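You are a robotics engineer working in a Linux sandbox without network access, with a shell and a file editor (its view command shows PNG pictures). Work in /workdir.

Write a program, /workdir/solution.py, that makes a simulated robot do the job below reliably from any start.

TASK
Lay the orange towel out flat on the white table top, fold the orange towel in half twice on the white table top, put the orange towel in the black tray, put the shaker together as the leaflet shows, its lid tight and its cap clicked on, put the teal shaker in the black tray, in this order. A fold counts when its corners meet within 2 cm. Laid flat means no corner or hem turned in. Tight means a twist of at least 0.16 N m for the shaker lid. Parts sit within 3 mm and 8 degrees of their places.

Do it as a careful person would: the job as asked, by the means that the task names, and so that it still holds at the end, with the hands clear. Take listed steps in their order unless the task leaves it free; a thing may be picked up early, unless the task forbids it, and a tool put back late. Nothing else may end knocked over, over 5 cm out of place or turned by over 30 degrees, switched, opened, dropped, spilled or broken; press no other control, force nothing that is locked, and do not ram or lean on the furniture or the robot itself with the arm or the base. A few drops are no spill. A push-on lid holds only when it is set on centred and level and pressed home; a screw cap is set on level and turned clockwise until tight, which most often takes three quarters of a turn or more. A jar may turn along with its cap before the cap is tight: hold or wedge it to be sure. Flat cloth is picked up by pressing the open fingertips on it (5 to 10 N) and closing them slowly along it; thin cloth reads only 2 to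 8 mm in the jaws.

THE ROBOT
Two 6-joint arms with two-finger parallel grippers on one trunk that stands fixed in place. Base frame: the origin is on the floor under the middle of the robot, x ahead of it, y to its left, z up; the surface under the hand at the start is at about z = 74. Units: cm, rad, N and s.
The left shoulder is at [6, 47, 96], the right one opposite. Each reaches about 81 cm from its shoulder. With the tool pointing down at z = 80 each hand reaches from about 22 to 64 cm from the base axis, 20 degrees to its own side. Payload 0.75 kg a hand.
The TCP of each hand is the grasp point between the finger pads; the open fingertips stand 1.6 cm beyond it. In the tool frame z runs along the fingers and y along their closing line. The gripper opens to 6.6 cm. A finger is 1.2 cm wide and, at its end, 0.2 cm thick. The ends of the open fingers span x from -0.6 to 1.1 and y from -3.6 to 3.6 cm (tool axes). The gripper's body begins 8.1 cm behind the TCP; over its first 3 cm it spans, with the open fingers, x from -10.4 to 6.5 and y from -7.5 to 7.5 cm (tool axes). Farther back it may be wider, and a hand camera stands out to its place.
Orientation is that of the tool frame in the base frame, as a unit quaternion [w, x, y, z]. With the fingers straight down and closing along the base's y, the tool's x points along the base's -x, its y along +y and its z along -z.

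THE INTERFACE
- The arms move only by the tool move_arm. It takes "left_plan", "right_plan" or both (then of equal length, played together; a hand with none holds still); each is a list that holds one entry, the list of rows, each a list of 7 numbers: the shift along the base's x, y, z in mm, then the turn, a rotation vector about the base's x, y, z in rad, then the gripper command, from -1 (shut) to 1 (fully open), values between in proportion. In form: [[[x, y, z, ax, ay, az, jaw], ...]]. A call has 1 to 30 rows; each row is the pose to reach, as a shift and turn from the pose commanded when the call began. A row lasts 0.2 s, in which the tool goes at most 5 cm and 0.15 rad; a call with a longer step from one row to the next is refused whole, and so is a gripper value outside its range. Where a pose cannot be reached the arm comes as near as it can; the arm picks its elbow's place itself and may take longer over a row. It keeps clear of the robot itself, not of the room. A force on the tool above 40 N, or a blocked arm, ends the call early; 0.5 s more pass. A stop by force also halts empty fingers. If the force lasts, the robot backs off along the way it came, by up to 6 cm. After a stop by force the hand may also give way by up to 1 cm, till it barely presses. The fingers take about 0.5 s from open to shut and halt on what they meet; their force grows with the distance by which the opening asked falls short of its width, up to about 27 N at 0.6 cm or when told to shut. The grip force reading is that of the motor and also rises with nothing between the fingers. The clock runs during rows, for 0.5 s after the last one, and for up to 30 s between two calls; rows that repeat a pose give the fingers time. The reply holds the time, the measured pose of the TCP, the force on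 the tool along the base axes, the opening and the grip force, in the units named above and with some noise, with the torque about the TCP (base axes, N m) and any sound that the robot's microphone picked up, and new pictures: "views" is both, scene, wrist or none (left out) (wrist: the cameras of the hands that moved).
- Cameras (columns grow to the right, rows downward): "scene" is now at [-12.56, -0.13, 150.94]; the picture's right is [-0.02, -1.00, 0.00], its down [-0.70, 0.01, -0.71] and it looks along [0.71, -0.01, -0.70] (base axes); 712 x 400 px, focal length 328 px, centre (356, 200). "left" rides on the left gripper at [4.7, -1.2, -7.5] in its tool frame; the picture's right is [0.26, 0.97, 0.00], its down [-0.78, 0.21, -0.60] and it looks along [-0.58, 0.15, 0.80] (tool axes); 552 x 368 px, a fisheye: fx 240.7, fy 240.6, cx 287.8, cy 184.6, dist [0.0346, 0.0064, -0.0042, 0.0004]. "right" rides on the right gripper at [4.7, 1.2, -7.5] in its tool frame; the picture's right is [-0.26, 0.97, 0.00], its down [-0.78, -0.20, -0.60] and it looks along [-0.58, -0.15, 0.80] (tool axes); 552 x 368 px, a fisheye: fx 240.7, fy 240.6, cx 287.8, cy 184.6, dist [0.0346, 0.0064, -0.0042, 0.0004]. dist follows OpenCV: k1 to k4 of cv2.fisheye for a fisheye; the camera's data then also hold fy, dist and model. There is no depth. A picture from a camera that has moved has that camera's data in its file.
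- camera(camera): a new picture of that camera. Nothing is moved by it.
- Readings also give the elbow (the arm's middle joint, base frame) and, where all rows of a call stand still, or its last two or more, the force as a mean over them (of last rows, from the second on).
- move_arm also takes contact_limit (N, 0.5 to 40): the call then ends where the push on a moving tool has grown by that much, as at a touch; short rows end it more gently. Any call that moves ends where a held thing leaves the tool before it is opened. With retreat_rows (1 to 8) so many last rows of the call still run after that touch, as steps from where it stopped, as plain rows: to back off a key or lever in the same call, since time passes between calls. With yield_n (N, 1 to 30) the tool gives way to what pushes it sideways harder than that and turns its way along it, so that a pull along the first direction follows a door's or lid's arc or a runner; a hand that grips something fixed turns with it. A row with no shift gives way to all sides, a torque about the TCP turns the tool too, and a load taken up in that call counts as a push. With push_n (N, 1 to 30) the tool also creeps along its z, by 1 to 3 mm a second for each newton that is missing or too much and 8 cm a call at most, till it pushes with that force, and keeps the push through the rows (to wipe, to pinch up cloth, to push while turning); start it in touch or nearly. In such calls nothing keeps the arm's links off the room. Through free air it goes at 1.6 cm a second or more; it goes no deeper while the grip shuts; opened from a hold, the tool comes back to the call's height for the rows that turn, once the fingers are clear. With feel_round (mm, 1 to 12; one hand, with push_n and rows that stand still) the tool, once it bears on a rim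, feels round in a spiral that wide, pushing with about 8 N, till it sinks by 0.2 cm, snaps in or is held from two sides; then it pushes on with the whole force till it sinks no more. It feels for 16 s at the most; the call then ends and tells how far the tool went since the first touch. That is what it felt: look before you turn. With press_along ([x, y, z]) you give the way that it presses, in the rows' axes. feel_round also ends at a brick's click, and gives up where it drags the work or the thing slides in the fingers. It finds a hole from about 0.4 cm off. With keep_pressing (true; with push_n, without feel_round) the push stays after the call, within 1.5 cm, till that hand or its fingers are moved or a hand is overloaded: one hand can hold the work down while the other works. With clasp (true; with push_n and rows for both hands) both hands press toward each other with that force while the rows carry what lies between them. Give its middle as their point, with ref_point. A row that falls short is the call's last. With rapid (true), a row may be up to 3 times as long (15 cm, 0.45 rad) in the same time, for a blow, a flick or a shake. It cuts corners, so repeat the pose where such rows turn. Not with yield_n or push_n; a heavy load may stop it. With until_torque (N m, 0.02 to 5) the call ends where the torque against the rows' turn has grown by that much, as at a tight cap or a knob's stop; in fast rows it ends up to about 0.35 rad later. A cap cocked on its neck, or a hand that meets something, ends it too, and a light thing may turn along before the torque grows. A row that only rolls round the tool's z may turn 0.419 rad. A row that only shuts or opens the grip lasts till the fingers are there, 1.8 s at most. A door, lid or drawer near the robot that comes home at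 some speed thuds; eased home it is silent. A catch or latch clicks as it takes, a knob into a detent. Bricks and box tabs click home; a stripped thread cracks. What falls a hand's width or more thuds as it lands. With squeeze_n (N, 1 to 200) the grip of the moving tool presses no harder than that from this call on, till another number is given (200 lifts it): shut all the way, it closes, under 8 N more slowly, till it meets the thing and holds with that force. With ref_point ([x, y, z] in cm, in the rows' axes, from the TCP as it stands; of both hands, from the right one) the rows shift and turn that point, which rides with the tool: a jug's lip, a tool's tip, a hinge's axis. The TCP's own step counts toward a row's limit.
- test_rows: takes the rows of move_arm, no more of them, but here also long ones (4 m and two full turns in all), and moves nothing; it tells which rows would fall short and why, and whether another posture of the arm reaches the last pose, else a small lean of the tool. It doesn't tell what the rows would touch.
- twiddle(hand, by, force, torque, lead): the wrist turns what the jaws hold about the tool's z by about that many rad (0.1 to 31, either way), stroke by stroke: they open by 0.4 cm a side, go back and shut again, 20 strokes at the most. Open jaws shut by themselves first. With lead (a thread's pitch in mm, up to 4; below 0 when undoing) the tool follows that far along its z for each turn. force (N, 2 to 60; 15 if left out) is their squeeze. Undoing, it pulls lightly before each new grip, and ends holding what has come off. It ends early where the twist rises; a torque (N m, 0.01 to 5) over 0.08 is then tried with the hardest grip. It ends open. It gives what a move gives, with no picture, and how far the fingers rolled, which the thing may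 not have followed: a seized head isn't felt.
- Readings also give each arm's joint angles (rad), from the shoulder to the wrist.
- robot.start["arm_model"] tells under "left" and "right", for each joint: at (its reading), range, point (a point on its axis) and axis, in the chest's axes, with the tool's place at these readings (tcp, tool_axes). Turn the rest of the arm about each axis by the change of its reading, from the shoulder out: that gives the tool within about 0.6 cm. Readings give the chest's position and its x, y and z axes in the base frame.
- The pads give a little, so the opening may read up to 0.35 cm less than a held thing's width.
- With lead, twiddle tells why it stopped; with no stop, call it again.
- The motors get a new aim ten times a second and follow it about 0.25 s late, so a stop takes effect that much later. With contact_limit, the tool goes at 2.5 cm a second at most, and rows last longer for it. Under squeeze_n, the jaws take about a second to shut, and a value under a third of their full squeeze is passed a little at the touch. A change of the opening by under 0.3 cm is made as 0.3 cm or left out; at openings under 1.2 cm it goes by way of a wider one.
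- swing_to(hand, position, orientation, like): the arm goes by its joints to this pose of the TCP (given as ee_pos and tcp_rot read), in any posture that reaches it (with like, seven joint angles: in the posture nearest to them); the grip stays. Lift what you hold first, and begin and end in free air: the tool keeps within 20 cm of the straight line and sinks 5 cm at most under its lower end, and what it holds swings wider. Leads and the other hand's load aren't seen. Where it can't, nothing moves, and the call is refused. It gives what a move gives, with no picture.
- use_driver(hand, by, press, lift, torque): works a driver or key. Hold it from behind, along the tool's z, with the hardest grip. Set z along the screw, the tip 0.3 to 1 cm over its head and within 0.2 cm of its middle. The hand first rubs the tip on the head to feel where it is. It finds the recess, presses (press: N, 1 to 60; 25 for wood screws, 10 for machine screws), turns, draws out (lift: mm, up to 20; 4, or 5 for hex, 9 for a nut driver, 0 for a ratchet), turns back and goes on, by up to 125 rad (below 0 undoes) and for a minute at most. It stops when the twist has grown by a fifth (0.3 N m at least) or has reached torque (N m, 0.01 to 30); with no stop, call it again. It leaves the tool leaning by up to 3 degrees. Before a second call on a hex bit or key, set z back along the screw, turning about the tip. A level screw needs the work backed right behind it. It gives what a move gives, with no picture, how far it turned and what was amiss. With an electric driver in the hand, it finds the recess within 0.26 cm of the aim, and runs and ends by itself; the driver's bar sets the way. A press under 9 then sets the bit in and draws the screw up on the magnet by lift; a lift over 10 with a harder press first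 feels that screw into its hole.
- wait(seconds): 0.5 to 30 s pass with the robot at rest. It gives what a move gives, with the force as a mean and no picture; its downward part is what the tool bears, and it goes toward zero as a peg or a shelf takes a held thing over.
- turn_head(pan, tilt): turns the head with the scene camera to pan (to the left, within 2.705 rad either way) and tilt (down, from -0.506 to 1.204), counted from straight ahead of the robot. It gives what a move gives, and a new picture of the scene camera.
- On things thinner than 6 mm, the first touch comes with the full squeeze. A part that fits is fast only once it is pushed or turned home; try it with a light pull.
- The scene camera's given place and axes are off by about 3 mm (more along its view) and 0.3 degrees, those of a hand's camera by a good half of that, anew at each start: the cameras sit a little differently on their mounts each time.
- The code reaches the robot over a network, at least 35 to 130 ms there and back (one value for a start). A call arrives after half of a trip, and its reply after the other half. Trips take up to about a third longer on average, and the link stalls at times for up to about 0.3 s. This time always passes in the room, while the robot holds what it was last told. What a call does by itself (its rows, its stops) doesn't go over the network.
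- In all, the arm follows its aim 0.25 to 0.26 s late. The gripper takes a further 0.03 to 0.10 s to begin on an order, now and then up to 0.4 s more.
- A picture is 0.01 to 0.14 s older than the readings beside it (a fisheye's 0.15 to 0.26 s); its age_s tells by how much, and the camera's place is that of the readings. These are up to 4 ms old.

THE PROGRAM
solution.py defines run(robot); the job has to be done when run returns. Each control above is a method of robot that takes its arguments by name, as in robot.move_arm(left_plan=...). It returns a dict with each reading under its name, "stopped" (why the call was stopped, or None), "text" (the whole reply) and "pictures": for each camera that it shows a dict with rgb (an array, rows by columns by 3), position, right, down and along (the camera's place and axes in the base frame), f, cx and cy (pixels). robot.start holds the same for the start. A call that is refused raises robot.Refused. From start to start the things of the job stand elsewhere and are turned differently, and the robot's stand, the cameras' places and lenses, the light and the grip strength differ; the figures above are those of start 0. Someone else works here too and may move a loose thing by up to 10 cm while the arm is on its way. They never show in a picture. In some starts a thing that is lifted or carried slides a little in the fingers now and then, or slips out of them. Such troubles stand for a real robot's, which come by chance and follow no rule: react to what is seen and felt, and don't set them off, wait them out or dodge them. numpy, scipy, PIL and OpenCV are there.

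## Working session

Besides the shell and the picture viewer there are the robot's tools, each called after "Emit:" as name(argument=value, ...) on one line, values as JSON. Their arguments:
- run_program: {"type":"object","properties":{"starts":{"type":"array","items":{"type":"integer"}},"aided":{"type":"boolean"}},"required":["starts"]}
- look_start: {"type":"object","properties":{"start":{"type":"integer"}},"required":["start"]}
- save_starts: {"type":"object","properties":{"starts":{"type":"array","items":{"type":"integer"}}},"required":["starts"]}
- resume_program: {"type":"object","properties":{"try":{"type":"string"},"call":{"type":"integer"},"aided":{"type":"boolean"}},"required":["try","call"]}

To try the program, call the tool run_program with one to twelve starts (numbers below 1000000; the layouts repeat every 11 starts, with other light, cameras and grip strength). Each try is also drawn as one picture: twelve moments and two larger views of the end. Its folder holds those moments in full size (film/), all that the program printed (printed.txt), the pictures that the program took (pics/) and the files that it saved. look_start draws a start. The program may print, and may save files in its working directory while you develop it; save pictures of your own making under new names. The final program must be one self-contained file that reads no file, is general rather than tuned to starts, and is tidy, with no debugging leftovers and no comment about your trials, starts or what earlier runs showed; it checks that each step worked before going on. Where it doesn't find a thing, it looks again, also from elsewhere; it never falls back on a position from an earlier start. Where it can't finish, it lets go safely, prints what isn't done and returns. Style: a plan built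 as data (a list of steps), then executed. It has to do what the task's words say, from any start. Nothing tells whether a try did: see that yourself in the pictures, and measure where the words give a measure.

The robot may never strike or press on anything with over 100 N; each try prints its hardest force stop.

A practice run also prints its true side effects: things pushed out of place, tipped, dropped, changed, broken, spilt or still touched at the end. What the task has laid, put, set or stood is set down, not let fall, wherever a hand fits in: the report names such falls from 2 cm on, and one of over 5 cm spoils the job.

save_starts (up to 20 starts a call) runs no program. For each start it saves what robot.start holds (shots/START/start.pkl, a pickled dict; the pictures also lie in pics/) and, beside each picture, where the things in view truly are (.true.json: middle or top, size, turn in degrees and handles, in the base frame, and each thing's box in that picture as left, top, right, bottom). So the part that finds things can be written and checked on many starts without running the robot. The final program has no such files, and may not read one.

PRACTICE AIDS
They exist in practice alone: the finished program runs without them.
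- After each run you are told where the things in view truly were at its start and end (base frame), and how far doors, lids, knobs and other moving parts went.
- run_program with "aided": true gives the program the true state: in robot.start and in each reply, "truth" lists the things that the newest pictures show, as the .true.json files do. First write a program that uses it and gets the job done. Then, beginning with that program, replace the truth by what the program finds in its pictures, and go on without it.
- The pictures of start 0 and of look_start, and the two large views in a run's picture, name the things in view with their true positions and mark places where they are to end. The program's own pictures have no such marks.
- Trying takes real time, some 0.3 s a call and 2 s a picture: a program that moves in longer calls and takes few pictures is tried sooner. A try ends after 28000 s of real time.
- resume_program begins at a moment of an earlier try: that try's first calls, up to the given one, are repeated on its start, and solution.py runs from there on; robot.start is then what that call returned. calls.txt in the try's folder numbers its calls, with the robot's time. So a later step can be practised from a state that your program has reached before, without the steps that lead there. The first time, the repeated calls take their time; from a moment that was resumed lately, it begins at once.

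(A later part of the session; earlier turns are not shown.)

```bash
cd /workdir; cat src/f_towel.py src/g_cloth.py
```

```text
# ---------------------------------------------------------------- seeing the towel

CLOTH = 0.45              # the thickness of the towel
WORK = Grid((22, 80), (-62, 42), 0.2)


class Corner:
    """A square corner of the towel's outline, with the two hems that leave it."""

    def __init__(self, point, hems, flaw):
        self.point, self.hems, self.flaw = point, hems, flaw
        self.inward = unit(hems[0] + hems[1])


def line_through(points):
    middle = points.mean(0)
    way = np.linalg.eigh((points - middle).T @ (points - middle))[1][:, -1]
    return middle, way, float(np.sqrt((np.cross(points - middle, way) ** 2).sum(1).mean()))


def crossing(a, a_way, b, b_way):
    return a + a_way * np.cross(b - a, b_way)[2] / np.cross(a_way, b_way)[2]


class Outline:
    """The towel's silhouette in one view, as if it all lay at one height."""

    def __init__(self, bench, view, grid=WORK, height=CLOTH):
        labels, z = labelled(view), TABLE + height
        self.grid = grid
        orange = (grid.seen(view, labels == ORANGE, z) > 0.5).astype(np.uint8)
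        warmth = cv2.GaussianBlur(grid.seen(view, view.rgb @ [1.0, 0.0, -1.0], z), (0, 0), 1.0)
        warmer = 2 * warmth > cv2.dilate(warmth, disc(5)) + cv2.erode(warmth, disc(5))
        self.cells = ndimage.binary_fill_holes(largest(
            cv2.erode(orange, disc(1)) | cv2.dilate(orange, disc(2)) & warmer))
        self.area = self.cells.sum() * grid.step ** 2
        self.points, self.true = np.zeros((0, 3)), np.zeros(0, bool)
        if self.area > 10:
            cells = self.cells.astype(np.uint8)
            self.points = grid.place(cv2.findContours(cells, cv2.RETR_EXTERNAL, cv2.CHAIN_APPROX_NONE)[0][0][:, 0])
            on_table, on_tray = (grid.seen(view, cv2.erode(np.isin(labels, hiding, invert=True).astype(np.uint8), disc(3)), z)
                                 for hiding in ((BLACK, TEAL, HIDDEN), (TEAL, HIDDEN)))
            in_sight = np.where(bench.off_tray(grid.points) < 1.5, on_tray, on_table)
            self.true = grid.value(np.pad(in_sight[2:-2, 2:-2], 2), self.points) > 0.9

    def corners(self, hem=4.5):
        """The square corners whose two hems run straight over open table."""
        count, span = len(self.points), int(hem / self.grid.step / 1.1)
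        if count < 4 * span:
            return []
        before, after = (unit(np.roll(self.points, k, 0) - self.points) for k in (span, -span))
        sharp = (before * after).sum(1) - 9 * (np.cross(before, after)[:, 2] > 0)
        found = []
        for k in np.nonzero((sharp == ndimage.maximum_filter1d(sharp, span, mode="wrap")) & (sharp > -0.6))[0]:
            stretches = [(k + way * np.arange(span // 5, span)) % count for way in (-1, 1)]
            if min(self.true[s].mean() for s in stretches) < 0.6:
                continue
            (a, a_way, a_rough), (b, b_way, b_rough) = (line_through(self.points[s[self.true[s]]]) for s in stretches)
            if abs(a_way @ b_way) > 0.55:
                continue
            point = crossing(a, a_way, b, b_way)
            hems = unit([a - point, b - point])
            blunt = np.linalg.norm(self.points - point, axis=1).min()
            flaw = 1.5 * abs(hems[0] @ hems[1]) + 3 * max(a_rough, b_rough) + 0.7 * blunt
            if all(norm(point - other.point) > 2 for other in found):
                found.append(Corner(point, hems, flaw))
        return found

    def tip(self, way, near=None):
        """The spot of the outline that sticks out farthest this way, taken as a corner; None if none is seen."""
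        points = self.points[self.true]
        if near is not None:
            points = points[np.linalg.norm(points - near, axis=1) < 7]
        if len(points) < 10:
            return None
        point = points[np.argmax(points @ way)]
        square = [corner for corner in self.corners() if norm(corner.point - point) < 2 and corner.flaw < 1.2]
        if square:
            return square[0]
        cloth = self.grid.points[self.cells]
        inward = bearing((cloth[np.linalg.norm(cloth - point, axis=1) < 5] - point).mean(0))
        return Corner(point, [heading(inward - 45), heading(inward + 45)], 2.0)

    def edge(self, point, way):
        """Where the outline ends this way, on the line through this point; None if that is not seen."""
        points = self.points[self.true] - at(point, TABLE)
        along = points @ way
        along = along[(abs(np.cross(points, way)[:, 2]) < 1.2) & (abs(along) < 4)]
        return at(point, TABLE) + np.percentile(along, 80) * way if len(along) > 4 else None

    def rectangle(self):
        """The four-sided figure that fits the outline, near left corner first, then clockwise from above."""
        if self.area < 100:
            return None
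        box = self.grid.place(cv2.boxPoints(cv2.minAreaRect(cv2.findNonZero(self.cells.astype(np.uint8)))))
        middle = box.mean(0)
        box = np.array(sorted(box, key=lambda p: -(bearing(p - middle) - 179) % 360))
        points = self.points[self.true]
        for band in (2.0, 0.8):
            lines = []
            for a, b in zip(box, np.roll(box, -1, 0)):
                along, off = (points - a) @ unit(b - a), abs(np.cross(points - a, unit(b - a))[:, 2])
                near = points[(off < band) & (along > 1) & (along < norm(b - a) - 1)]
                lines.append(line_through(near)[:2] if len(near) > 15 else (a, unit(b - a)))
            box = np.array([crossing(*lines[k - 1], *lines[k]) for k in range(4)])
        return box

    def four_corners(self):
        """The corners of that figure as the outline itself shows them; None where it shows no square one."""
        box, corners = self.rectangle(), self.corners()
        return [min((corner for corner in corners if norm(corner.point - point) < 4 and corner.flaw < 1.2),
                    key=lambda corner: corner.flaw, default=None) for point in box] if box is not None else [None] * 4

    def box(self):
        """The places of the four corners, or None unless all are seen."""
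        corners = self.four_corners()
        return np.array([corner.point for corner in corners]) if all(corners) else None


def hanging(scene, point, facing):
    """The towel where it hangs in the upright plane through this point: spots, which are cloth, their brightness."""
    across, up = np.meshgrid(np.arange(-24, 24, 0.2), np.arange(TABLE - point[2] - 4, 0, 0.2))
    spots = point + across[..., None] * np.cross(UP, facing) + up[..., None] * UP
    pixels = scene.project(spots)
    cloth = scene.sample(largest(labelled(scene) == ORANGE).astype(np.float32), pixels) > 0.5
    return spots, cloth, np.log(scene.sample(scene.rgb[..., 0].astype(np.float32), pixels) + 1)


def front_flap(scene, middle):
    """To which side (+1 left, -1 right) the front one of the two flaps under the taut diagonal hangs.

    The front flap's hem runs on as a line beyond the notch between the two tips.
    """
    _, cloth, light = hanging(scene, middle, heading(0))
    low = np.where(cloth.any(0), cloth.argmax(0), len(cloth))
    half = len(low) // 2
    tips = np.array([np.argmin(low[:half]), half + np.argmin(low[half:])])
    notch = tips[0] + np.argmax(low[tips[0]:tips[1] + 1])
    if low[notch] - low[tips].max() < 10:
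        return 1 if np.argmin(low) > half else -1
    rise, run = np.gradient(cv2.GaussianBlur(light, (0, 0), 1.0))
    inside = cv2.erode(cloth.astype(np.uint8), disc(4))

    def line(way, offset):
        (dx, dy, _), steps = heading(way), np.arange(8, 45)
        cells = [low[notch] + steps * dy + offset * dx, notch + steps * dx - offset * dy]
        return abs(ndimage.map_coordinates((rise * dx - run * dy) * inside, cells, order=1).mean())

    strengths = [max(line(bearing([notch - tip, low[notch] - low[tip]]) + off, offset)
                     for off in range(-12, 13, 2) for offset in range(-3, 4)) for tip in tips]
    return 1 if strengths[1] > strengths[0] else -1


# ---------------------------------------------------------------- handling the towel

# So many layers are pinched at an edge: from this opening, so far in, with this pin, and these rolls at first and last.
EDGE_PINCHES = {1: (3.6, 2.0, 1.1, 8.0, 8.0), 2: (4.8, 4.1, 2.7, 10.0, 18.0), 3: (5.0, 2.5, 1.5, 15.0, 20.0)}


class Pinch:
    """How a hand takes hold of cloth: where its fingertips meet, and from which opening.

    At an edge one finger rests on the cloth. The hand shifts by `pin` as it closes, so that this
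    finger stays put, and it rolls, so that the other one sweeps along the table and under all layers.
    """

    def __init__(self, spot, R, opening, pin, rolls=(0.0, 0.0), layers=1):
        self.spot, self.R, self.opening, self.pin, self.rolls, self.layers = spot, R, opening, pin, rolls, layers

    def pose(self, up=0.0, share=0.0):
        """The hand with its fingertips so far above what they touch, and closed by this share."""
        opening = (1 - share) * self.opening
        R = turn(np.cross(self.pin, UP), np.interp(share, (0, 0.6), self.rolls)) @ self.R
        p = self.spot - (1 - share) * self.pin - R @ TIPS
        stack = max(0.8 * CLOTH * (self.layers - 1 + (self.layers == 3)) - opening * abs(R[2, 1]), 0.0)
        return p + (TABLE + stack + up - lowest_tip(p, R, opening)) * UP, R

    def fits(self, bench, arm):
        points = hand_points(*self.pose(), self.opening)
        off_tray = bench.off_tray(points[points[:, 2] < TABLE + 3])
        return (bench.room(points).min() > 0.5 and (off_tray.min() > 0.6 or off_tray.max() < -1.8)
                and all(arm.reaches(*self.pose(*stage), 0.6) for stage in ((-0.6, 0.6), (-0.6, 0), (7, 0), (2.5, 1))))


def corner_pinches(bench, arm, corner):
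    """The ways for this hand to take the corner, each with its cost; the hand keeps off the leaflet at the back."""
    outward, zone = arm.outward(corner.point), bench.zone()
    for off in range(-180, 180, 15) if norm((corner.point - arm.kin.shoulder)[:2]) < 72 else ():
        yaw = bearing(corner.inward) + off
        swing = abs(wrap(yaw - outward))
        closing = heading(yaw + 90) * np.sign(heading(yaw + 90) @ corner.inward)
        edgewise = min(1.0, 1.42 * closing @ corner.inward)
        for lean in range(0, 37 if swing < 40 else 13, 4) if swing < 150 else ():
            pinch = Pinch(corner.point + (1.8 + 0.7 * edgewise) * corner.inward,
                          tool(yaw, lean, yaw + 180 * (swing > 90)), 5.5 - 1.9 * edgewise, 1.2 * edgewise * closing)
            points = hand_points(*pinch.pose(), pinch.opening) - zone
            overhang = max((points[:, 0] - 0.3 * points[:, 2]).max() - TOWEL[1] - 2.5, 0)
            yield (0.01 * lean + 0.001 * (swing + abs(off)) + 0.3 * (off % 45 > 0) + 0.3 * edgewise + 0.1 * overhang,
                   pinch)


def corner_pinch(bench, arm, corner):
    """The best way for this hand to take the corner; None if there is none."""
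    options = sorted(corner_pinches(bench, arm, corner), key=lambda option: option[0])
    return next((pinch for _, pinch in options if pinch.fits(bench, arm)), None)


def edge_pinch(bench, arm, edge, inward, along, layers=1, rolling=(1.0, 0.5, 0.0)):
    """A pinch across the edge at this spot, the hand leant `along` it as the reach asks; None if there is none."""
    opening, inset, pin, *rolls = EDGE_PINCHES[layers]
    pinches = (Pinch(edge + inset * inward, tool(bearing(along), lean), opening, pin * inward, share * np.array(rolls), layers)
               for share in rolling for lean in range(0, 31, 3))
    return next((pinch for pinch in pinches if pinch.fits(bench, arm)), None)


def hem_pinch(bench, arm, corner, inward, **options):
    """A pinch across the long hem, just beside this hand's corner of it; None if there is none."""
    along = np.cross(UP, inward) * -arm.sign * np.sign(inward[0])
    return edge_pinch(bench, arm, corner.point + ASIDE * along, inward, along, **options)


def has_cloth(arm):
    return 0.1 < arm.opening < 3.0


def pinch_up(job, pinches):
    """Press the open fingertips on the cloth, close them slowly and lift."""
    rig = job.rig
    for arm, pinch in pinches.items():
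        rig.move(arm, *pinch.pose(1.5), opening=pinch.opening)
    rig.follow({arm: [pinch.pose(1.5)] for arm, pinch in pinches.items()})
    rig.follow({arm: [pinch.pose(-0.6)] for arm, pinch in pinches.items()}, speed=2, free=False)
    for _ in range(3):
        shut = min(1 - arm.opening / pinch.opening for arm, pinch in pinches.items())
        shares = np.minimum(1, np.arange(max(shut, 0) + 0.1, 1.25, 0.1))
        if rig.send({arm: (arm.aims([(*pinch.pose(-0.6, share), None) for share in shares]),
                           [jaw_for(pinch.opening * (1 - share)) for share in shares])
                     for arm, pinch in pinches.items()}, free=False, squeeze_n=200):
            break
    rig.follow({arm: [(arm.p + 2.5 * UP, arm.R)] for arm in pinches}, speed=5)


def take(job, corners, pinch_at, layers=1):
    """Pinch the towel at these corners, {arm: corner}, aiming anew from close by; give the corners as seen there.

    A hand that misses tries again.
    """
    def pinches(outlines):
        options = {arm: corners[arm] and pinch_at(arm, corners[arm], outline) for arm, outline in outlines.items()}
        if not all(options.values()):
            raise Trouble("a corner of the towel cannot be got at")
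        return options

    corners, empty = dict(corners), list(corners)
    for _ in range(3):
        for arm, pinch in pinches(dict.fromkeys(empty)).items():
            job.bench.go(arm, *pinch.pose(6.0), opening=FULL_OPENING)
        outlines = {arm: Outline(job.bench, job.rig.look(arm), Grid.around(corners[arm].point, 12), layers * CLOTH)
                    for arm in empty}
        corners.update({arm: outline.tip(-corners[arm].inward, corners[arm].point) for arm, outline in outlines.items()})
        pinch_up(job, pinches(outlines))
        for arm in empty:
            job.twists[arm] = wrap(bearing(-arm.R[:, 0]) - bearing(corners[arm].inward))
        empty = [arm for arm in empty if not has_cloth(arm)]
        if not empty:
            return corners
    raise Trouble("a corner of the towel was missed")


def take_corners(job, corners):
    take(job, corners, lambda arm, corner, _: corner_pinch(job.bench, arm, corner))


def take_hem(job, corners, inward, **options):
    corners = take(job, corners, lambda arm, corner, _: hem_pinch(job.bench, arm, corner, inward, **options))
    job.twists = {arm: -45 * arm.sign for arm in corners}
    return corners


def open_on_cloth(job, arms, opening, onward):
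    """Open slowly, the lower finger keeping its height."""
    shares = np.arange(1, 7) / 6
    job.rig.send({arm: (arm.aims([(arm.p + share * (opening / 2 * abs(arm.R[2, 1]) * UP + 0.5 * onward), arm.R, None)
                                  for share in shares]), [jaw_for(share * opening) for share in shares])
                  for arm in arms})


def let_go(job, arms, onward=np.zeros(3)):
< truncated lines 291-371 >
...part < span - 0.9:
                break
    return apart


def lay_tips(job):
    """Trail the two corners that hang from the taut diagonal onto the table, the nearer one on top.

    That corner ends a long hem from the farther hand, so the other hand lets go to take it.
    """
    left, right = job.rig.arms
    middle, span = (left.tips + right.tips) / 2, norm(left.tips - right.tips) - 0.5
    job.rig.call("wait", seconds=1.5)
    arm = left if front_flap(job.rig.scene(), middle) > 0 else right
    tow_abreast(job, [(-3.0, 30.0)], span, 0)
    job.rig.call("wait", seconds=1.0)
    tow_abreast(job, [(-2.5, 25.0), (7.0, 20.5), (20.0, 13.5)], span, 0)
    tow(job, {arm: [arm.touching(zone_point(job.bench, 27.0, 18.0 * arm.sign, 2.5), -90 * arm.sign)]}, speed=6)
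    let_go(job, [arm])
    return {arm: survey(job).tip(heading(180 - 25 * arm.sign))}


def lay(job, lean):
    """Draw the held hem taut, touch the lower one down and draw the held one on over it, toward the robot."""
    span = stretch(job, 1) - 0.3
    if not TOWEL[0] - 9 < span < TOWEL[0] + 1:
        raise Trouble("the hands do not hold a long hem")
    inside = max((TOWEL[0] - span) / 2, 1.0)
    length, end = TOWEL[1] - inside, inside - 0.8 + 0.04 * lean
    touch = end + length + 3.0
    tow_abreast(job, [(touch + 4, length + 4)], span, 1, speed=7)
    job.rig.call("wait", seconds=1.5)
    tow_abreast(job, [(touch + 4, length + 2), (touch - 9, length - 4), (end + 4, 2.8, lean), (end, 1.0, lean)], span, 1)
    let_go(job, job.rig.arms, heading(180) * (lean > 0))


def hold_diagonal(job, outline):
    """Get two opposite corners into the hands and draw the towel taut between them."""
    rig, bench = job.rig, job.bench
    corners = true_corners(outline, 2.0) + [outline.tip(heading(way)) for way in range(0, 360, 30)]
    options = sorted(((corner.flaw + cost + 0.3 * (arm is rig.left), arm, corner, pinch) for arm in rig.arms
                      for corner in corners if corner for cost, pinch in corner_pinches(bench, arm, corner)),
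                     key=lambda option: option[0])
    arm, corner = next(((arm, corner) for _, arm, corner, pinch in options if pinch.fits(bench, arm)), (None, None))
    if arm is None:
        raise Trouble("no edge of the towel can be got at")
    take_corners(job, {arm: corner})
    for _ in range(3):
        other = rig.other(arm)
        take_corners(job, {other: trail(job, arm)})
        if stretch(job, 0) > np.hypot(*TOWEL) - 4.5:
            return
        tow_abreast(job, [(14, 31.5)], 24, 0)
        rig.grip([arm], 4.5, rows=6)
        bench.park(arm)
        arm = other
    raise Trouble("no opposite corners of the towel came to hand")


def clean_hems(job, outline):
    """The long hems that can be taken as the towel lies, the near one first: (corners, the way inward)."""
    corners = outline.four_corners()
    for a, b, way in ((corners[0], corners[3], 1), (corners[1], corners[2], -1)):
        if a and b and TOWEL[0] - 2.1 < norm(a.point - b.point) < TOWEL[0] + 1.2 and a.point[1] > b.point[1] + 35:
            ends, inward = dict(zip(job.rig.arms, (a, b))), way * np.cross(unit(a.point - b.point), UP)
            if all(hem_pinch(job.bench, arm, corner, inward) for arm, corner in ends.items()):
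                yield ends, inward


def spread(job):
    """Get the ends of a long hem into the hands and lay the towel down from them."""
    outline, relaid = survey(job), job.relaid
    box, hem = outline.rectangle(), next(clean_hems(job, outline), None)
    job.relaid += 1
    if relaid < 3 and hem and outline.area > 900:
        take_hem(job, *hem)
    elif relaid < 1 and measures(box, (13.0, 19.0), (41.0, 48.0)):       # folded once: upright hands take the upper layer
        take_hem(job, dict(zip(job.rig.arms, corners_of(box)[::3])), axes_of(box)[0], rolling=[0.0])
    else:
        job.relaid = 0
        hold_diagonal(job, outline)
        take_corners(job, lay_tips(job))
    lay(job, 25 if job.relaid else 0)


def corners_of(box):
    return [Corner(point, unit([box[k - 1] - point, box[k - 3] - point]), 0.0) for k, point in enumerate(box)]


def sides(box):
    return np.linalg.norm(box - np.roll(box, -1, 0), axis=1)


def axes_of(box):
    """The ways ahead and to the left along the towel."""
    across = unit(box[0] + box[1] - box[2] - box[3])
    return np.cross(across, UP), across


def measures(box, depth, length):
    """Whether there is an oblong, and its sides lie within these limits."""
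    return box is not None and all(low < side < high for side, (low, high) in zip(sides(box), [depth, length] * 2))


def is_flat(job):
    outline = survey(job)
    box = outline.box()
    return (measures(box, (28.0, 30.5), (42.9, 45.8)) and outline.area > 1250
            and job.bench.off_zone(box).max() < 3.5 and job.bench.inset_at(box).min() > 0.5)


def drop_cloth(job):
    """Lower whatever cloth the hands hold onto the table and let it go."""
    arms = [arm for arm in job.rig.arms if has_cloth(arm)]
    high = [arm for arm in arms if arm.tips[2] > TABLE + 6]
    if high:
        job.rig.follow({arm: [arm.touching(zone_point(job.bench, x, 12 * arm.sign * (len(arms) - 1), z))
                              for x, z in ((22, min(arm.tips[2] - TABLE, 25)), (6, 3))] for arm in high}, speed=8)
    if arms:
        let_go(job, arms)


# ---------------------------------------------------------------- folding the towel

SKEW = 1.25               # the first fold's upper layer lies this far left, as the second fold takes up less of it
ASIDE = 1.5
SIDE = 6.0
LEAD = 12.0
SPREAD1, PULL2, DRIFT2, GOAL2 = 0.15, 12.7, -0.5, 26.5
SLACK = {1: 1.0, 2: 1.7}


class Flap:
    """The part of the towel that a hand turns over onto a corner."""

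    def __init__(self, arm, corner, onward, inward, aside, half, layers, leans):
        self.arm, self.corner, self.layers = arm, corner, layers
        self.onward, self.inward = onward, inward       # the way the flap goes, and along its hem from the corner
        self.aside, self.half = aside, half             # from the corner to the fingers, and to the fold
        self.leans = leans                              # of the hand: over the fold, halfway down, at the end
        self.radius = half - 5.4 + 0.4 * layers         # from the fold to the fingertips, too short at first

    def pose(self, along, up, lean):
        point = self.corner + self.aside * self.inward + (along - self.half) * self.onward + up * UP
        return self.arm.touching(point, bearing(self.inward), lean, bearing(-self.onward))

    def swung(self, angle, lean):
        return self.pose(*self.radius * heading(angle)[:2], lean)

    def rising(self):
        arc = ((155, 0.0), (130, 0.0), (110, 0.5), (90, 1.0))[self.layers - 1:]
        return [self.swung(angle, share * self.leans[0]) for angle, share in arc]

    def halfway(self):
        return [self.swung(48, self.leans[1])]

    def falling(self):
        return [self.swung(24, (self.leans[1] + self.leans[2]) / 2 if self.layers == 1 else 0.8 * self.leans[2])]

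    def landing(self):
        slack = SLACK[self.layers]
        return [self.pose(self.radius + min(slack, 1.4 * self.layers - 1.3), 0.6 + 0.8 * self.layers, self.leans[2]),
                self.pose(self.radius + slack, 0.6 + 0.8 * self.layers, self.leans[2])]

    def smoothing(self):
        """The open hand goes on, and its rear finger strokes the curled end down."""
        up = 0.1 + 1.3 * self.layers
        return [self.pose(max(self.half - 1.0, self.radius + SLACK[self.layers] + 0.7), up + 0.7, 0.5 * self.leans[2]),
                self.pose(self.half + 1.0, up, 0), self.pose(self.half + 2.4, up, 0), self.pose(self.half + 2.6, 7.0, 0)]

    def excess(self, bench, view):
        """Find the corner anew, and tell by how much the part that lies still exceeds a half; None if that is not seen."""
        grid = Grid.around(self.corner - 0.5 * self.half * self.onward, 0.5 * self.half + 9)
        corner = Outline(bench, view, grid, self.layers * CLOTH).tip(unit(self.onward - self.inward), self.corner)
        fold = Outline(bench, view, grid, 2 * self.layers * CLOTH).tip(unit(-self.onward - 0.5 * self.inward),
                                                                       self.corner - self.half * self.onward)
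        if corner is None or fold is None:
            return None
        self.corner = corner.point
        return (corner.point - fold.point) @ self.onward - self.half


def lay_flaps(job, flaps):
    tow(job, {flap.arm: flap.falling() + flap.landing() for flap in flaps}, speed=5)
    open_on_cloth(job, [flap.arm for flap in flaps], 3.0 + 0.5 * flaps[0].layers, flaps[0].onward)
    job.rig.follow({flap.arm: flap.smoothing() for flap in flaps}, speed=4)


def seen_box(job, layers):
    outline = survey(job, layers * CLOTH)
    box = outline.box() if layers == 1 else outline.rectangle()
    if box is None:
        raise Trouble("the towel's corners are not to be made out")
    return box


def fold_lengthwise(job):
    """Both hands take the far corners and lay them on the near ones."""
    rig, box = job.rig, seen_box(job, 1)
    ahead, across = axes_of(box)
    job.relaid = 0
    taken = take_hem(job, dict(zip(rig.arms, corners_of(box)[1:3])), -ahead)
    outline, flaps = Outline(job.bench, rig.scene()), []
    for arm, point in zip(rig.arms, box[::3]):
        corner, inward = outline.tip(unit(arm.sign * across - ahead), point), -arm.sign * across
        aside = (arm.tips - taken[arm].point) @ inward - arm.sign * SKEW - SPREAD1
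        flaps.append(Flap(arm, corner.point if corner else point, -ahead, inward, aside, 14.5, 1, (0, 14, 28)))
    tow(job, {flap.arm: flap.rising() for flap in flaps}, speed=6)
    for flap in flaps:
        flap.radius = 8.25 + 1.1 * np.clip(flap.excess(job.bench, rig.look(flap.arm)) or 2.5, 0.5, 4.2)
    for _ in range(4):
        tow(job, {flap.arm: flap.halfway() for flap in flaps}, speed=5)
        excesses = [flap.excess(job.bench, rig.look(flap.arm)) or 0.0 for flap in flaps]
        if max(excesses) < 0.7:
            break
        for flap, excess in zip(flaps, excesses):
            flap.radius = min(flap.radius + min(1.2 * excess, 1.5) * (excess > 0.7), 13.4)
    lay_flaps(job, flaps)


def is_strip(job):
    return measures(survey(job, 2 * CLOTH).rectangle(), (13.4, 15.3), (42.5, 46.3))


def take_end(job, corner, ahead, inward, side, layers):
    """Pinch all layers of an end of the folded towel, so far from its near corner; give that corner as seen there."""
    def pinch_at(arm, corner, outline):
        middle = corner.point + side * ahead
        edge = outline and outline.edge(middle, -inward)
        return edge_pinch(job.bench, arm, middle if edge is None else edge, inward, ahead, layers)

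    arm = job.rig.right
    corner = take(job, {arm: corner}, pinch_at, layers)[arm]
    if layers == 2 and arm.opening < 0.38:
        raise Trouble("not all layers of the towel came to hand")
    return corner


def fold_crosswise(job):
    """The right hand takes the strip's end, draws the other end well within its reach, and lays the one on the other."""
    rig, arm, box = job.rig, job.rig.right, seen_box(job, 2)
    if box[:, 0].min() < job.bench.near - 1.5:
        spots = [corner.point + 5.5 * corner.inward for corner in corners_of(box)[1:3]]
        slide(job, dict(zip(rig.arms, spots)), (job.bench.near - box[:, 0].min()) * heading(0), 0.5)
        box = seen_box(job, 2)
    ahead, across = axes_of(box)
    taken = take_end(job, corners_of(box)[3], ahead, across, SIDE, 2)
    start, aside = at(arm.tips, TABLE), (arm.tips - taken.point) @ ahead + DRIFT2
    goal = max(job.bench.tray_edge(TOWEL[1] / 2) + GOAL2, -7.0)
    tow(job, {arm: [arm.touching(start - back * across + up * UP, bearing(ahead))
                    for back, up in ((1, 6), (7, 10), (start[1] - goal + 35.3, 12))]}, speed=6)
    corner = Outline(job.bench, rig.scene(), WORK, 2 * CLOTH).tip(
        unit(across - ahead), box[0] + (goal - box[0][1]) * across)
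    if corner is None:
        raise Trouble("the left end of the towel is not to be seen")
    flap = Flap(arm, corner.point, across, ahead, aside, 22.0, 2, (55, 55, 18))
    tow(job, {arm: flap.rising()}, speed=6)
    flap.radius = PULL2 + np.clip(flap.excess(job.bench, rig.scene()) or 5.3, 3.8, 6.8)
    for stage in (flap.halfway, flap.falling):
        tow(job, {arm: stage()}, speed=5)
        flap.excess(job.bench, rig.scene())
    lay_flaps(job, [flap])


def is_folded(job):
    return measures(survey(job, 3 * CLOTH).rectangle(), (13.4, 16.3), (20.5, 23.5))


def trailing(start, way, goal, goal_way, lead=12.0):
    """Places and headings for a hand that trails the folded towel round a bend."""
    first, last = start - lead * way, goal - lead * goal_way
    knots = np.array([first, first + 13 * way, last - 7 * goal_way, last])
    t = np.linspace(0, 1, 11)[:, None]
    ways = unit(np.hstack([(1 - t) ** 2, 2 * t * (1 - t), t ** 2]) @ np.diff(knots, axis=0))
    return np.hstack([(1 - t) ** 3, 3 * t * (1 - t) ** 2, 3 * t ** 2 * (1 - t), t ** 3]) @ knots + lead * ways, ways


def stow_towel(job):
    """Trail the folded towel by its last fold over the tray's rim, so that its layers stay as they lie."""
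    rig, bench, arm, box = job.rig, job.bench, job.rig.right, seen_box(job, 3)
    bench.follow_tray(rig.scene())
    ahead, across = axes_of(box)
    take_end(job, corners_of(box)[3], ahead, across, 7.3, 3)
    bench.follow_tray(rig.scene())
    (middle, along), start = bench.tray, at(arm.tips, TABLE)
    goal = middle + 10.5 * heading(along)
    points, ways = trailing(start + 1.5 * across, -across, goal, heading(along), LEAD)
    heights = np.minimum(7.5, 2.8 + 2.2 * np.arange(len(points))[::-1])
    tow(job, {arm: [arm.touching(point + up * UP, bearing(way) + 90, 20, bearing(-way))
                    for point, way, up in zip(points, ways, heights)]}, speed=5)
    let_go(job, [arm], 0.7 * heading(along))
    tw(job, 'trailed')
    push_back(job)


def seen_in_tray(job):
    job.bench.park()
    scene = job.rig.scene()
    job.bench.follow_tray(scene)
    return Outline(job.bench, scene, WORK, TRAY_FLOOR + 3 * CLOTH)


def push_back(job):
    """Slide the towel to the near end of the tray, so that the far end is left to the shaker."""
    points = seen_in_tray(job).points
    if len(points) == 0:
        raise Trouble("the towel is not to be seen")
    middle, axes = job.bench.tray[0], turn(UP, job.bench.tray[1])
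    own = (points - middle) @ axes
    tail = own[own[:, 0] < own[:, 0].min() + 7]
    end = np.array([own[:, 0].min(), (tail[:, 1].min() + tail[:, 1].max()) / 2, 0.0])
    shift = [3.2 - TRAY[0] / 2, 0.0, 0.0] - end
    if shift[0] < -1.5:
        slide(job, {job.rig.right: middle + axes @ (end + [4.5, 0.0, 0.0])}, axes @ shift, TRAY_FLOOR + 1.1)


def towel_in_tray(job):
    outline = seen_in_tray(job)
    return 270 < outline.area < 420 and job.bench.off_tray(outline.points).max() < 0.5
```

```bash
cd /workdir; sed -n '/^def let_go/,/^def lay_tips/p' src/g_cloth.py; cat dev/towelx.py dev/x17.py
```

```text
def let_go(job, arms, onward=np.zeros(3)):
    """Open, slip out from under the hem and rise."""
    open_on_cloth(job, arms, 4.5, onward)
    job.rig.follow({arm: [arm.reaching(arm.tips + out * onward + up * UP, arm.R) for out, up in ((2.0, 1), (2.5, 6))]
                    for arm in arms}, speed=4)


def tow(job, routes, speed=8.0):
    """Move hands that hold cloth."""
    if not job.rig.follow(routes, speed=speed) or not all(has_cloth(arm) for arm in routes):
        raise Trouble("the towel slipped from the fingers")


def slide(job, spots, shift, height):
    """Press the open fingertips down to this height at these spots, {arm: spot}, and draw the towel along as it lies."""
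    yaw = wrap(bearing(shift), 180)

    def poses(share, up):
        return {arm: [arm.touching(at(spot + share * shift, TABLE + up), yaw)] for arm, spot in spots.items()}

    for arm, (pose,) in poses(0, 6.0).items():
        job.bench.go(arm, *pose, opening=5.5)
    job.rig.follow(poses(0, height + 2.0))
    for share in (0, 1):
        job.rig.follow(poses(share, height), speed=2.5, free=False)
    job.rig.follow(poses(1, 6.0), speed=4)


def survey(job, height=CLOTH):
    """The towel's outline with the free hands out of the picture."""
    job.bench.park()
    return Outline(job.bench, job.rig.scene(), WORK, height)


# ---------------------------------------------------------------- spreading the towel

def zone_point(bench, x, y, z):
    """A point counted from the middle of the near edge of the towel's stretch."""
    return bench.zone() + [x, TOWEL[0] / 2 + y, z]


def true_corners(outline, flaw=1.2):
    return sorted((corner for corner in outline.corners() if corner.flaw < flaw), key=lambda corner: corner.flaw)


def trail(job, arm):
    """Hang the towel from one hand and trail its lowest point, always a corner, onto the table; give that."""
    side = arm.sign
    hang, way = at((job.bench.zone()[0] + 7, -13 * side), TABLE), heading(70 * side)

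    def over(along, up):
        return arm.touching(hang + along * way + up * UP)

    first = at(arm.tips + 4 * side * heading(90), max(arm.tips[2] + 12, TABLE + 14))
    tow(job, {arm: [arm.touching(first), over(22, 46), over(12, 57), over(0, 57)]}, speed=11)
    job.rig.call("wait", seconds=1.5)
    spots, cloth, _ = hanging(job.rig.scene(), arm.tips, heading(bearing(hang)))
    length = np.clip(arm.tips[2] - spots[cloth][:, 2].min(initial=arm.tips[2]), 30, 52)
    tow(job, {arm: [over(0, length + 1), over(12, length - 4), over(32, length - 19)]})
    return Outline(job.bench, job.rig.scene()).tip(-way)


def tow_abreast(job, places, span, way, speed=8.0):
    """Move both hands through (x, z, lean), each turned as its corner will lie: the cloth between (0) or beyond (1)."""
    routes = {arm: [] for arm in job.rig.arms}
    for arm, (x, z, *lean) in itertools.product(routes, places):
        point = zone_point(job.bench, x, arm.sign * span / 2, z)
        swing = wrap(job.twists[arm] - arm.sign * (90 - 45 * way) - arm.outward(point))
        routes[arm].append(arm.touching(point, arm.outward(point) + np.clip(swing, -150, 150), *lean))
    tow(job, routes, speed)


def stretch(job, way):
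    """Lift the towel with both hands and part them until it is taut; give how far apart they then are."""
    left, right = job.rig.arms
    tow(job, {arm: [(arm.p + max(TABLE + 9 - arm.tips[2], 0) * UP, arm.R)] for arm in job.rig.arms})
    apart = norm((left.tips - right.tips)[:2])
    for span in (26.0, 29.0, 32.0, 35.0, 37.5, 39.5, 41.0, 42.5, 44.0, 46.5, 49.0, 51.0, 52.5):
        if span > min(apart - 3, 37):
            tow_abreast(job, [(18, 31.5)], span, way)
            apart = norm(left.tips - right.tips)
            if apart < span - 0.9:
                break
    return apart


def lay_tips(job):
def peer(job,arm,point,yaw,back,lean,up,name,t):
    R=tool(yaw,lean); p=at(point,TABLE+up)-back*heading(yaw)-R@arm.camera_p
    if not arm.reaches(p,R,0.3): print('   cannot peer',name); return
    if norm(arm.p-p)>16: job.bench.go(arm,p+2*UP,R,opening=FULL_OPENING)
    job.rig.move(arm,p,R,opening=FULL_OPENING,hold=2,speed=10)
    keep(_look(job.rig,arm),name,truth=t)
def closeup(job,tag,full=True):
    rig=job.rig; _scene(rig); t=rig.robot.truth['orange towel']; c=np.array(t['own_corners']); mid=np.array(t.get('centre',c.mean(0))[:2])
    if tag=='f1': groups=[(rig.left,c[c[:,1]>mid[1]],-45,-90),(rig.right,c[c[:,1]<=mid[1]],45,90)]
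    elif tag=='f3': groups=[(rig.right,c,job.bench.tray[1]+45,job.bench.tray[1])]
    else: groups=[(rig.left,c,-45,-90)]
    for arm,g,yaw,side in groups:
        if not len(g): continue
        p=g.mean(0); top={'f1':1.6,'f3':3.6}.get(tag,3.0); n='close_%s_%s_'%(tag,arm.side)
        peer(job,arm,p,yaw,0,-6,top+11.5,n+'a',t)
        if not full: continue
        if tag=='f3': peer(job,arm,p,side+80,9,0,top+10.5,n+'b',t)
        peer(job,arm,p,side,10,0,top+10.5,n+'c',t)
        if tag!='f3': peer(job,arm,p,side,13,25,8.3,n+'d',t)
        job.bench.rise(arm)
    if tag[:2]=='f2': job.bench.park(rig.left)
def cached(robot,k):
    job,_=restore('048_start%d/ck_calibrate.pkl'%k); rig=job.rig; rig.robot=Spy(robot); rig.reply=robot.start
    for arm in rig.arms: arm.read(robot.start); arm.aim=arm.q+arm.sag(arm.q); arm.jaw=1.0
    job.bench.tray=job.bench.tray[:2]
    rig.follow({arm: [((25, 55 * arm.sign, 104), tool())] for arm in rig.arms}, speed=18, opening=FULL_OPENING)
    rig.call("turn_head", pan=0.0, tilt=0.8); job.bench.follow_tray(rig.scene())
    return job
def towel_loop(job,limit,flat=False,stow=True):
    rig=job.rig; L=[logged(s) for s in PLAN]
    def go(i):
        ok=attempt(job,L[i].do,L[i].check)
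        if not ok: attempt(job,L[i].tidy)
        return ok
    while rig.reply.get('time',0)<limit:
        if not flat and not go(2): continue
        flat=False
        if go(3) is None: continue
        attempt(job,lambda j: closeup(j,'f1'))
        if gaps(job)[1]>3.5: continue
        for _ in range(3):
            r=go(4)
            if r is not None or gaps(job)[1]>3.5 or gaps(job)[2]<38: break
        if r is None: continue
        attempt(job,lambda j: closeup(j,'f2'))
        if gaps(job)[5]>6.0: continue
        if not stow: continue
        for _ in range(3):
            r=go(5)
            if r is not None or gaps(job)[5]>6.0: break
        if r is not None: attempt(job,lambda j: closeup(j,'f3')); return True
def peer(job,arm,point,yaw,back,lean,up,name,t):
    R=tool(yaw,lean); p=at(point,TABLE+up)-back*heading(yaw)-R@arm.camera_p
    if not arm.reaches(p,R,0.3): print('   cannot peer',name); return
    if norm(arm.p-p)>16: job.bench.go(arm,p+2*UP,R,opening=FULL_OPENING)
    job.rig.move(arm,p,R,opening=FULL_OPENING,hold=2,speed=10)
    keep(_look(job.rig,arm),name,truth=t)
def closeup(job,tag,full=True):
    rig=job.rig; _scene(rig); t=rig.robot.truth['orange towel']; c=np.array(t['own_corners']); mid=np.array(t.get('centre',c.mean(0))[:2])
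    if tag=='f1': groups=[(rig.left,c[c[:,1]>mid[1]],-45,-90),(rig.right,c[c[:,1]<=mid[1]],45,90)]
    elif tag=='f3': groups=[(rig.right,c,job.bench.tray[1]+45,job.bench.tray[1])]
    else: groups=[(rig.left,c,-45,-90)]
    for arm,g,yaw,side in groups:
        if not len(g): continue
        p=g.mean(0); top={'f1':1.6,'f3':3.6}.get(tag,3.0); n='close_%s_%s_'%(tag,arm.side)
        peer(job,arm,p,yaw,0,-6,top+11.5,n+'a',t)
        if not full: continue
        if tag=='f3': peer(job,arm,p,side+80,9,0,top+10.5,n+'b',t)
        peer(job,arm,p,side,10,0,top+10.5,n+'c',t)
        if tag!='f3': peer(job,arm,p,side,13,25,8.3,n+'d',t)
        job.bench.rise(arm)
    if tag[:2]=='f2': job.bench.park(rig.left)
def cached(robot,k):
    job,_=restore('048_start%d/ck_calibrate.pkl'%k); rig=job.rig; rig.robot=Spy(robot); rig.reply=robot.start
    for arm in rig.arms: arm.read(robot.start); arm.aim=arm.q+arm.sag(arm.q); arm.jaw=1.0
    job.bench.tray=job.bench.tray[:2]
    rig.follow({arm: [((25, 55 * arm.sign, 104), tool())] for arm in rig.arms}, speed=18, opening=FULL_OPENING)
    rig.call("turn_head", pan=0.0, tilt=0.8); job.bench.follow_tray(rig.scene())
    return job
def towel_loop(job,limit,flat=False,stow=True):
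    rig=job.rig; L=[logged(s) for s in PLAN]
    def go(i):
        ok=attempt(job,L[i].do,L[i].check)
        if not ok: attempt(job,L[i].tidy)
        return ok
    while rig.reply.get('time',0)<limit:
        if not flat and not go(2): continue
        flat=False
        if go(3) is None: continue
        attempt(job,lambda j: closeup(j,'f1'))
        if gaps(job)[1]>3.5: continue
        for _ in range(3):
            r=go(4)
            if r is not None or gaps(job)[1]>3.5 or gaps(job)[2]<38: break
        if r is None: continue
        attempt(job,lambda j: closeup(j,'f2'))
        if gaps(job)[5]>6.0: continue
        if not stow: continue
        for _ in range(3):
            r=go(5)
            if r is not None or gaps(job)[5]>6.0: break
        if r is not None: attempt(job,lambda j: closeup(j,'f3')); return True
def main(robot):
    global LEAD
    import re; k=int(re.search(r'start(\d+)',os.getcwd()).group(1))
    job=cached(robot,k); LEAD=(12.0,16.0)[k%2]; print('VARIANT',LEAD); steps(job,1,1)
    if k in (25,26,28,31):
        steps(job,6); attempt(job,clear_hands); towel_loop(job,1150,stow=False)
    else:
        towel_loop(job,700); steps(job,6)
    attempt(job,clear_hands)
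```

```bash
cd /workdir; cat dev/common.py dev/harness.py | cut -c1-240; cat tmp/q.py
```

```text
def show(r):
    if isinstance(r,dict): return {a.side:show(c) for a,c in r.items()}
    return r if np.isscalar(r) or r is None else (r.point[:2].round(1).tolist(),round(bearing(r.inward)),float(round(r.flaw,2)))
def tw(job, tag):
    rig=job.rig; v=_scene(rig); t = rig.robot.truth['orange towel']; keep(v, tag + '_scene', truth=t); c=np.array(t['own_corners'])
    print('>>',tag, 'c%d'%rig.robot.n, t['own_corners'], t['lies_open'], t['top_z'], 'open', rig.left.opening, rig.right.opening); return c
def traced(name):
    f=globals()[name]
    def g(job,*a,**k):
        r=f(job,*a,**k); print(name,'->',show(r)); tw(job,name); return r
    globals()[name]=g
for n in ('trail','stretch','lay_tips'): traced(n)
_pu=pinch_up
def pinch_up(job,pinches):
    _pu(job,pinches); print('PINCH',[(a.side[0],p.layers,p.spot[:2].round(1).tolist(),float(p.rolls[1]),int(np.degrees(np.arccos(-p.R[2,2]))),round(p.opening,1),a.opening) for a,p in pinches.items()]); tw(job,'pinch_up')
def gaps(job):
    c=np.array(job.rig.robot.truth['orange towel']['own_corners'])[:,:2]
    return np.sort([norm(a-b) for a,b in itertools.combinations(c,2)])
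_me=measures
def measures(b,*a):
    print('   box',None if b is None else (b[:,:2].round(1).tolist(),sides(b))); return _me(b,*a)
_ex=Flap.excess
def excess(s,b,v):
    e=_ex(s,b,v); t=s.arm.tips
    print('     K',s.arm.side[0],s.corner[:2],'radius %.2f excess %.2f'%(s.radius,-9 if e is None else e),'tips',t,b.rig.robot.truth.get('orange towel',{}).get('own_corners')); return e
Flap.excess=excess
_oc=open_on_cloth
def open_on_cloth(job,*a,**k): print('   tips',*[x.tips for x in a[0]],'lean',*[int(np.degrees(np.arccos(-x.R[2,2]))) for x in a[0]]); tw(job,'before_open'); _oc(job,*a,**k); tw(job,'opened')
LOOSE=[]
def logged(step):
    name=getattr(step.do,'__name__',None) or step.do.keywords['part'].name
    def check(job):
        ok=step.check(job); tw(job,name) if name in('spread','fold_lengthwise','fold_crosswise','stow_towel') else T(job,name,name)
        line='CHECK %s %s c%d t%.0f'%(name,ok,job.rig.robot.n,job.rig.reply.get('time',0))
        if name in('fold_lengthwise','fold_crosswise','stow_towel'): line+=' gaps %s'%gaps(job)[:2 if name=='fold_lengthwise' else 6]
        if name=='spread': line+=' open %s'%job.rig.robot.truth['orange towel']['lies_open']
        print(line)
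        if ok or name in LOOSE: mark(job,name)
        return ok or name in LOOSE
    return step._replace(check=check)
def steps(job,first=0,last=99):
    print('LEFT',[s.name for s in execute(job,[logged(s) for s in PLAN[:last+1]],first)])
def variant(robot,n): return int(round(100*robot.start['left_ee_pos'][0]))%n
def run(robot):
    try: main(robot)
    except Exception: print(traceback.format_exc()); builtins.print(traceback.format_exc().splitlines()[-1])
def T(job,tag,*names):
    keep(_scene(job.rig),tag+'_scene'); t=job.rig.robot.truth
    print('>>',tag,'c%d'%job.rig.robot.n,' | '.join('%s %s z%s y%d t%d'%(n.split()[-1],true_foot(t[n])[:2],t[n]['foot_top_z'][0],t[n]['yaw'],t[n]['tilt']) for n in NAMES if n in t and (NAMES[n].name in names or NAMES[n] is BOTTLE)),'L',job.


# ================= development harness =================
import pickle, os, time, traceback
np.set_printoptions(precision=2, suppress=True, linewidth=170)
import builtins
LOG=open('log.txt','w',buffering=1) if os.path.basename(os.getcwd())!='workdir' else None
def print(*a,**k): builtins.print(*a,file=LOG,**k)
class Spy:
    def __init__(s, robot, n=0): s.robot = robot; s.Refused = robot.Refused; s.start = robot.start; s.n = n; s.truth = {}; s.note(robot.start)
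    def note(s, r):
        for t in r.get('truth', []): s.truth[t['name']] = t
    def __getattr__(s, name):
        if name.startswith('__'): raise AttributeError(name)
        def f(**k):
            s.n += 1
            r = getattr(s.robot, name)(**k); s.note(r)
            if r.get('stopped'): print('   [%d] %s STOPPED: %s' % (s.n, name, r['stopped']))
            known = ('time', 'left_', 'right_', 'chest', 'head', 'left joints', 'right joints', 'taken', 'stopped', 'stops so far')
            extra = [l for l in r['text'].split('\n') if not l.startswith(known)]
            if extra: print('   [%d] %s: %s' % (s.n, name, ' | '.join(extra)[:500]))
            return r
        return f
def checkpoint(obj, rig, name):
    spy = rig.robot; rig.robot = None; reply = rig.reply; rig.reply = None
    with open('ck_%s.pkl' % name, 'wb') as f: Pk(f).dump((obj, spy.n))
    rig.robot = spy; rig.reply = reply
    print('== checkpoint', name, 'call', spy.n, 't', reply.get('time'), 'real %.0f' % (time.time() - T0))
class Pk(pickle.Pickler):
    def persistent_id(s, o):
        if isinstance(o, Part): return o.name.upper()
        return o.__name__ if (isinstance(o, type) or callable(o)) and globals().get(getattr(o, '__name__', '')) is o and getattr(o, '__module__', '') == __name__ else None
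class Unp(pickle.Unpickler):
    def persistent_load(s, n): return globals()[n]
def restore(path): return Unp(open('/workdir/runs/' + path, 'rb')).load()
SHOT = [0]
def keep(view, name, **extra):
    SHOT[0] += 1; os.makedirs('v', exist_ok=True); base = 'v/%03d_%s' % (SHOT[0], name)
    cv2.imwrite(base + '.png', view.rgb[:, :, ::-1])
    pickle.dump(dict(picture={k: v for k, v in view.picture.items()}, p=view.p, R=view.R, hand=view.hand, **extra), open(base + '.pkl', 'wb'))
    return view
T0 = time.time()
NAMES={'teal shaker':BOTTLE,'whisk ball':BALL,'carry ring':RING,'yellow strainer':STRAINER,'shaker lid':LID,'spout cap':CAP}
def true_foot(t):
    c=at(t['centre'],t['foot_top_z'][0])
    return c-1.2*heading(t['yaw']) if t['name']=='carry ring' else c
def report(job):
    T=job.rig.robot.truth
    for n,part in NAMES.items():
        f=job.bench.places.get(part)
        print('   ',part.name,f,'score %.2f'%getattr(part,'score',-1),'err',None if f is None or n not in T else (f-true_foot(T[n]))[:2],'tilt',T.get(n,{}).get('tilt'))
    print('    tray',job.bench.tray,T.get('black tray'))
def resume(robot, path):
    job,n=restore(path); job.rig.robot=Spy(robot,n); job.rig.reply=robot.start; return job
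def mark(job,name): checkpoint(job,job.rig,name)
_look=Rig.look; _scene=Rig.scene
def look(s,arm): return keep(_look(s,arm),'%s_c%d'%(arm.side,s.robot.n))
def scene(s,picture=None): return _scene(s,picture) if picture is not None else keep(_scene(s),'scene_c%d'%s.robot.n)
Rig.look=look; Rig.scene=scene
def resume_auto(robot, name='spread'):
    """Load the checkpoint of the try whose calls.txt has this time."""
    import glob
    t='%.1f s'%robot.start['time']; found=[]
    for path in sorted(glob.glob('/workdir/runs/*/ck_%s.pkl'%name)):
        d=os.path.dirname(path)
        if not os.path.exists(d+'/calls.txt'): continue
        ns=[int(l.split()[0]) for l in open(d+'/calls.txt') if ' %s '%t in l]
        if not ns: continue
        try: job,n=Unp(open(path,'rb')).load()
        except Exception: continue
        found.append((sum(norm(a.q-np.array(robot.start[a.side+'_joint angles'])[a.kin.used]) for a in job.rig.arms),path,ns[-1],n,job))
    miss,path,n1,n,job=min(found,key=lambda f:f[:2])
    job.rig.robot=Spy(robot,n1); job.rig.reply=robot.start; print('resumed',path,n1,n,miss)
    if miss>1e-3:
        for arm in job.rig.arms: arm.read(robot.start); arm.loosen()
    return job
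FILM=[0]
_call=Rig.call
def call(s,name,**k):
    r=_call(s,name,**k); n=s.robot.n
    TR.write('%d %s t%.1f '%(n,name,r['time'])+' '.join('%s tips %s z %s o %.2f F %s'%(a.side[0],a.tips,a.R[:,2],a.opening,r[a.side+'_ft_force']) for a in s.arms)+'\n')
    if FILM[0] and name in('move_arm','twiddle'):
        for a in s.arms:
            if a.side+'_plan' in k or k.get('hand')==a.side: keep(_look(s,a),'film_%s_c%d'%(a.side,n))
        keep(_scene(s),'film_scene_c%d'%n)
        for w in FILM[1:]:
            t=s.robot.truth.get(w,{}); print('   film c%d'%n,w,t.get('own_corners') or {k:t.get(k) for k in('centre','yaw','tilt')},t.get('top_z',''),' '.join('%s %s o%.2f'%(a.side[0],a.tips,a.opening) for a in s.arms))
    return r
Rig.call=call
TR=open('trace.txt','w',buffering=1) if LOG else None
# compact fold log: corners named A,B (left bottom/top), C,D (right top/bottom)
import sys,glob,re,numpy as np
np.set_printoptions(precision=1,suppress=True,linewidth=200)
def C(l): return np.array(eval(l[l.index('[['):l.index(']]')+2]))
for d in sorted(glob.glob('/workdir/runs/%s*'%sys.argv[1])):
    L=open(d+'/log.txt').read().split('\n'); o=None; stage=0; print('==',d[14:],end='')
    for l in L:
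        if l.startswith('VARIANT'): print(' '+l,end='')
        if l.startswith('PINCH'):
            p=eval(l[6:]); stage=p[0][1]; print('\n  P',[x[1:] for x in p] if stage>1 else [x[-1] for x in p],end=' '); new=stage==1
        if l.startswith('     K'): w=re.findall(r'-?[\d.]+',l); print(l.split()[1]+'%.1f:%.1f'%(float(w[2]),float(w[3])),end=' ')
        if l.startswith('   tips'): tips=l[8:]
        if l.startswith('>> ') and '[[' in l:
            c=C(l); tag=l.split()[1]
            if tag=='pinch_up' and stage==1:
                g=np.argsort(-c[:,1]); o=sorted(g[:2],key=lambda k:c[k,0])+sorted(g[2:],key=lambda k:-c[k,0]); continue
            if o is None or tag in('spread','trail','stretch','lay_tips','opened','tow'): continue
            A,B,Cc,D=c[o]; f=lambda n,p,q:'%s(%.1f %.1f z%.1f)'%(n,*(p-q)[:2],p[2]-74)
            s=f('B',B,A)+' '+f('C-D',Cc,D) if stage==1 or stage==2 and tag=='pinch_up' else 'A%s '%(A-[0,0,74])+' '.join(f(n,p,A) for n,p in zip('BCD',(B,Cc,D)))
            print('\n     %-9s'%tag[:9],l.split()[2],s,tips if tag in('tow','before_open') else '',end=' ')
        if l.startswith('   box') and '[' in l: print('sides',l[l.rindex('['):-2],end=' ')
        if l.startswith(('trouble','CHECK','Trace')) or 'STOPPED' in l: print('<%s>'%l.strip()[:70],end=' ')
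    print()
```

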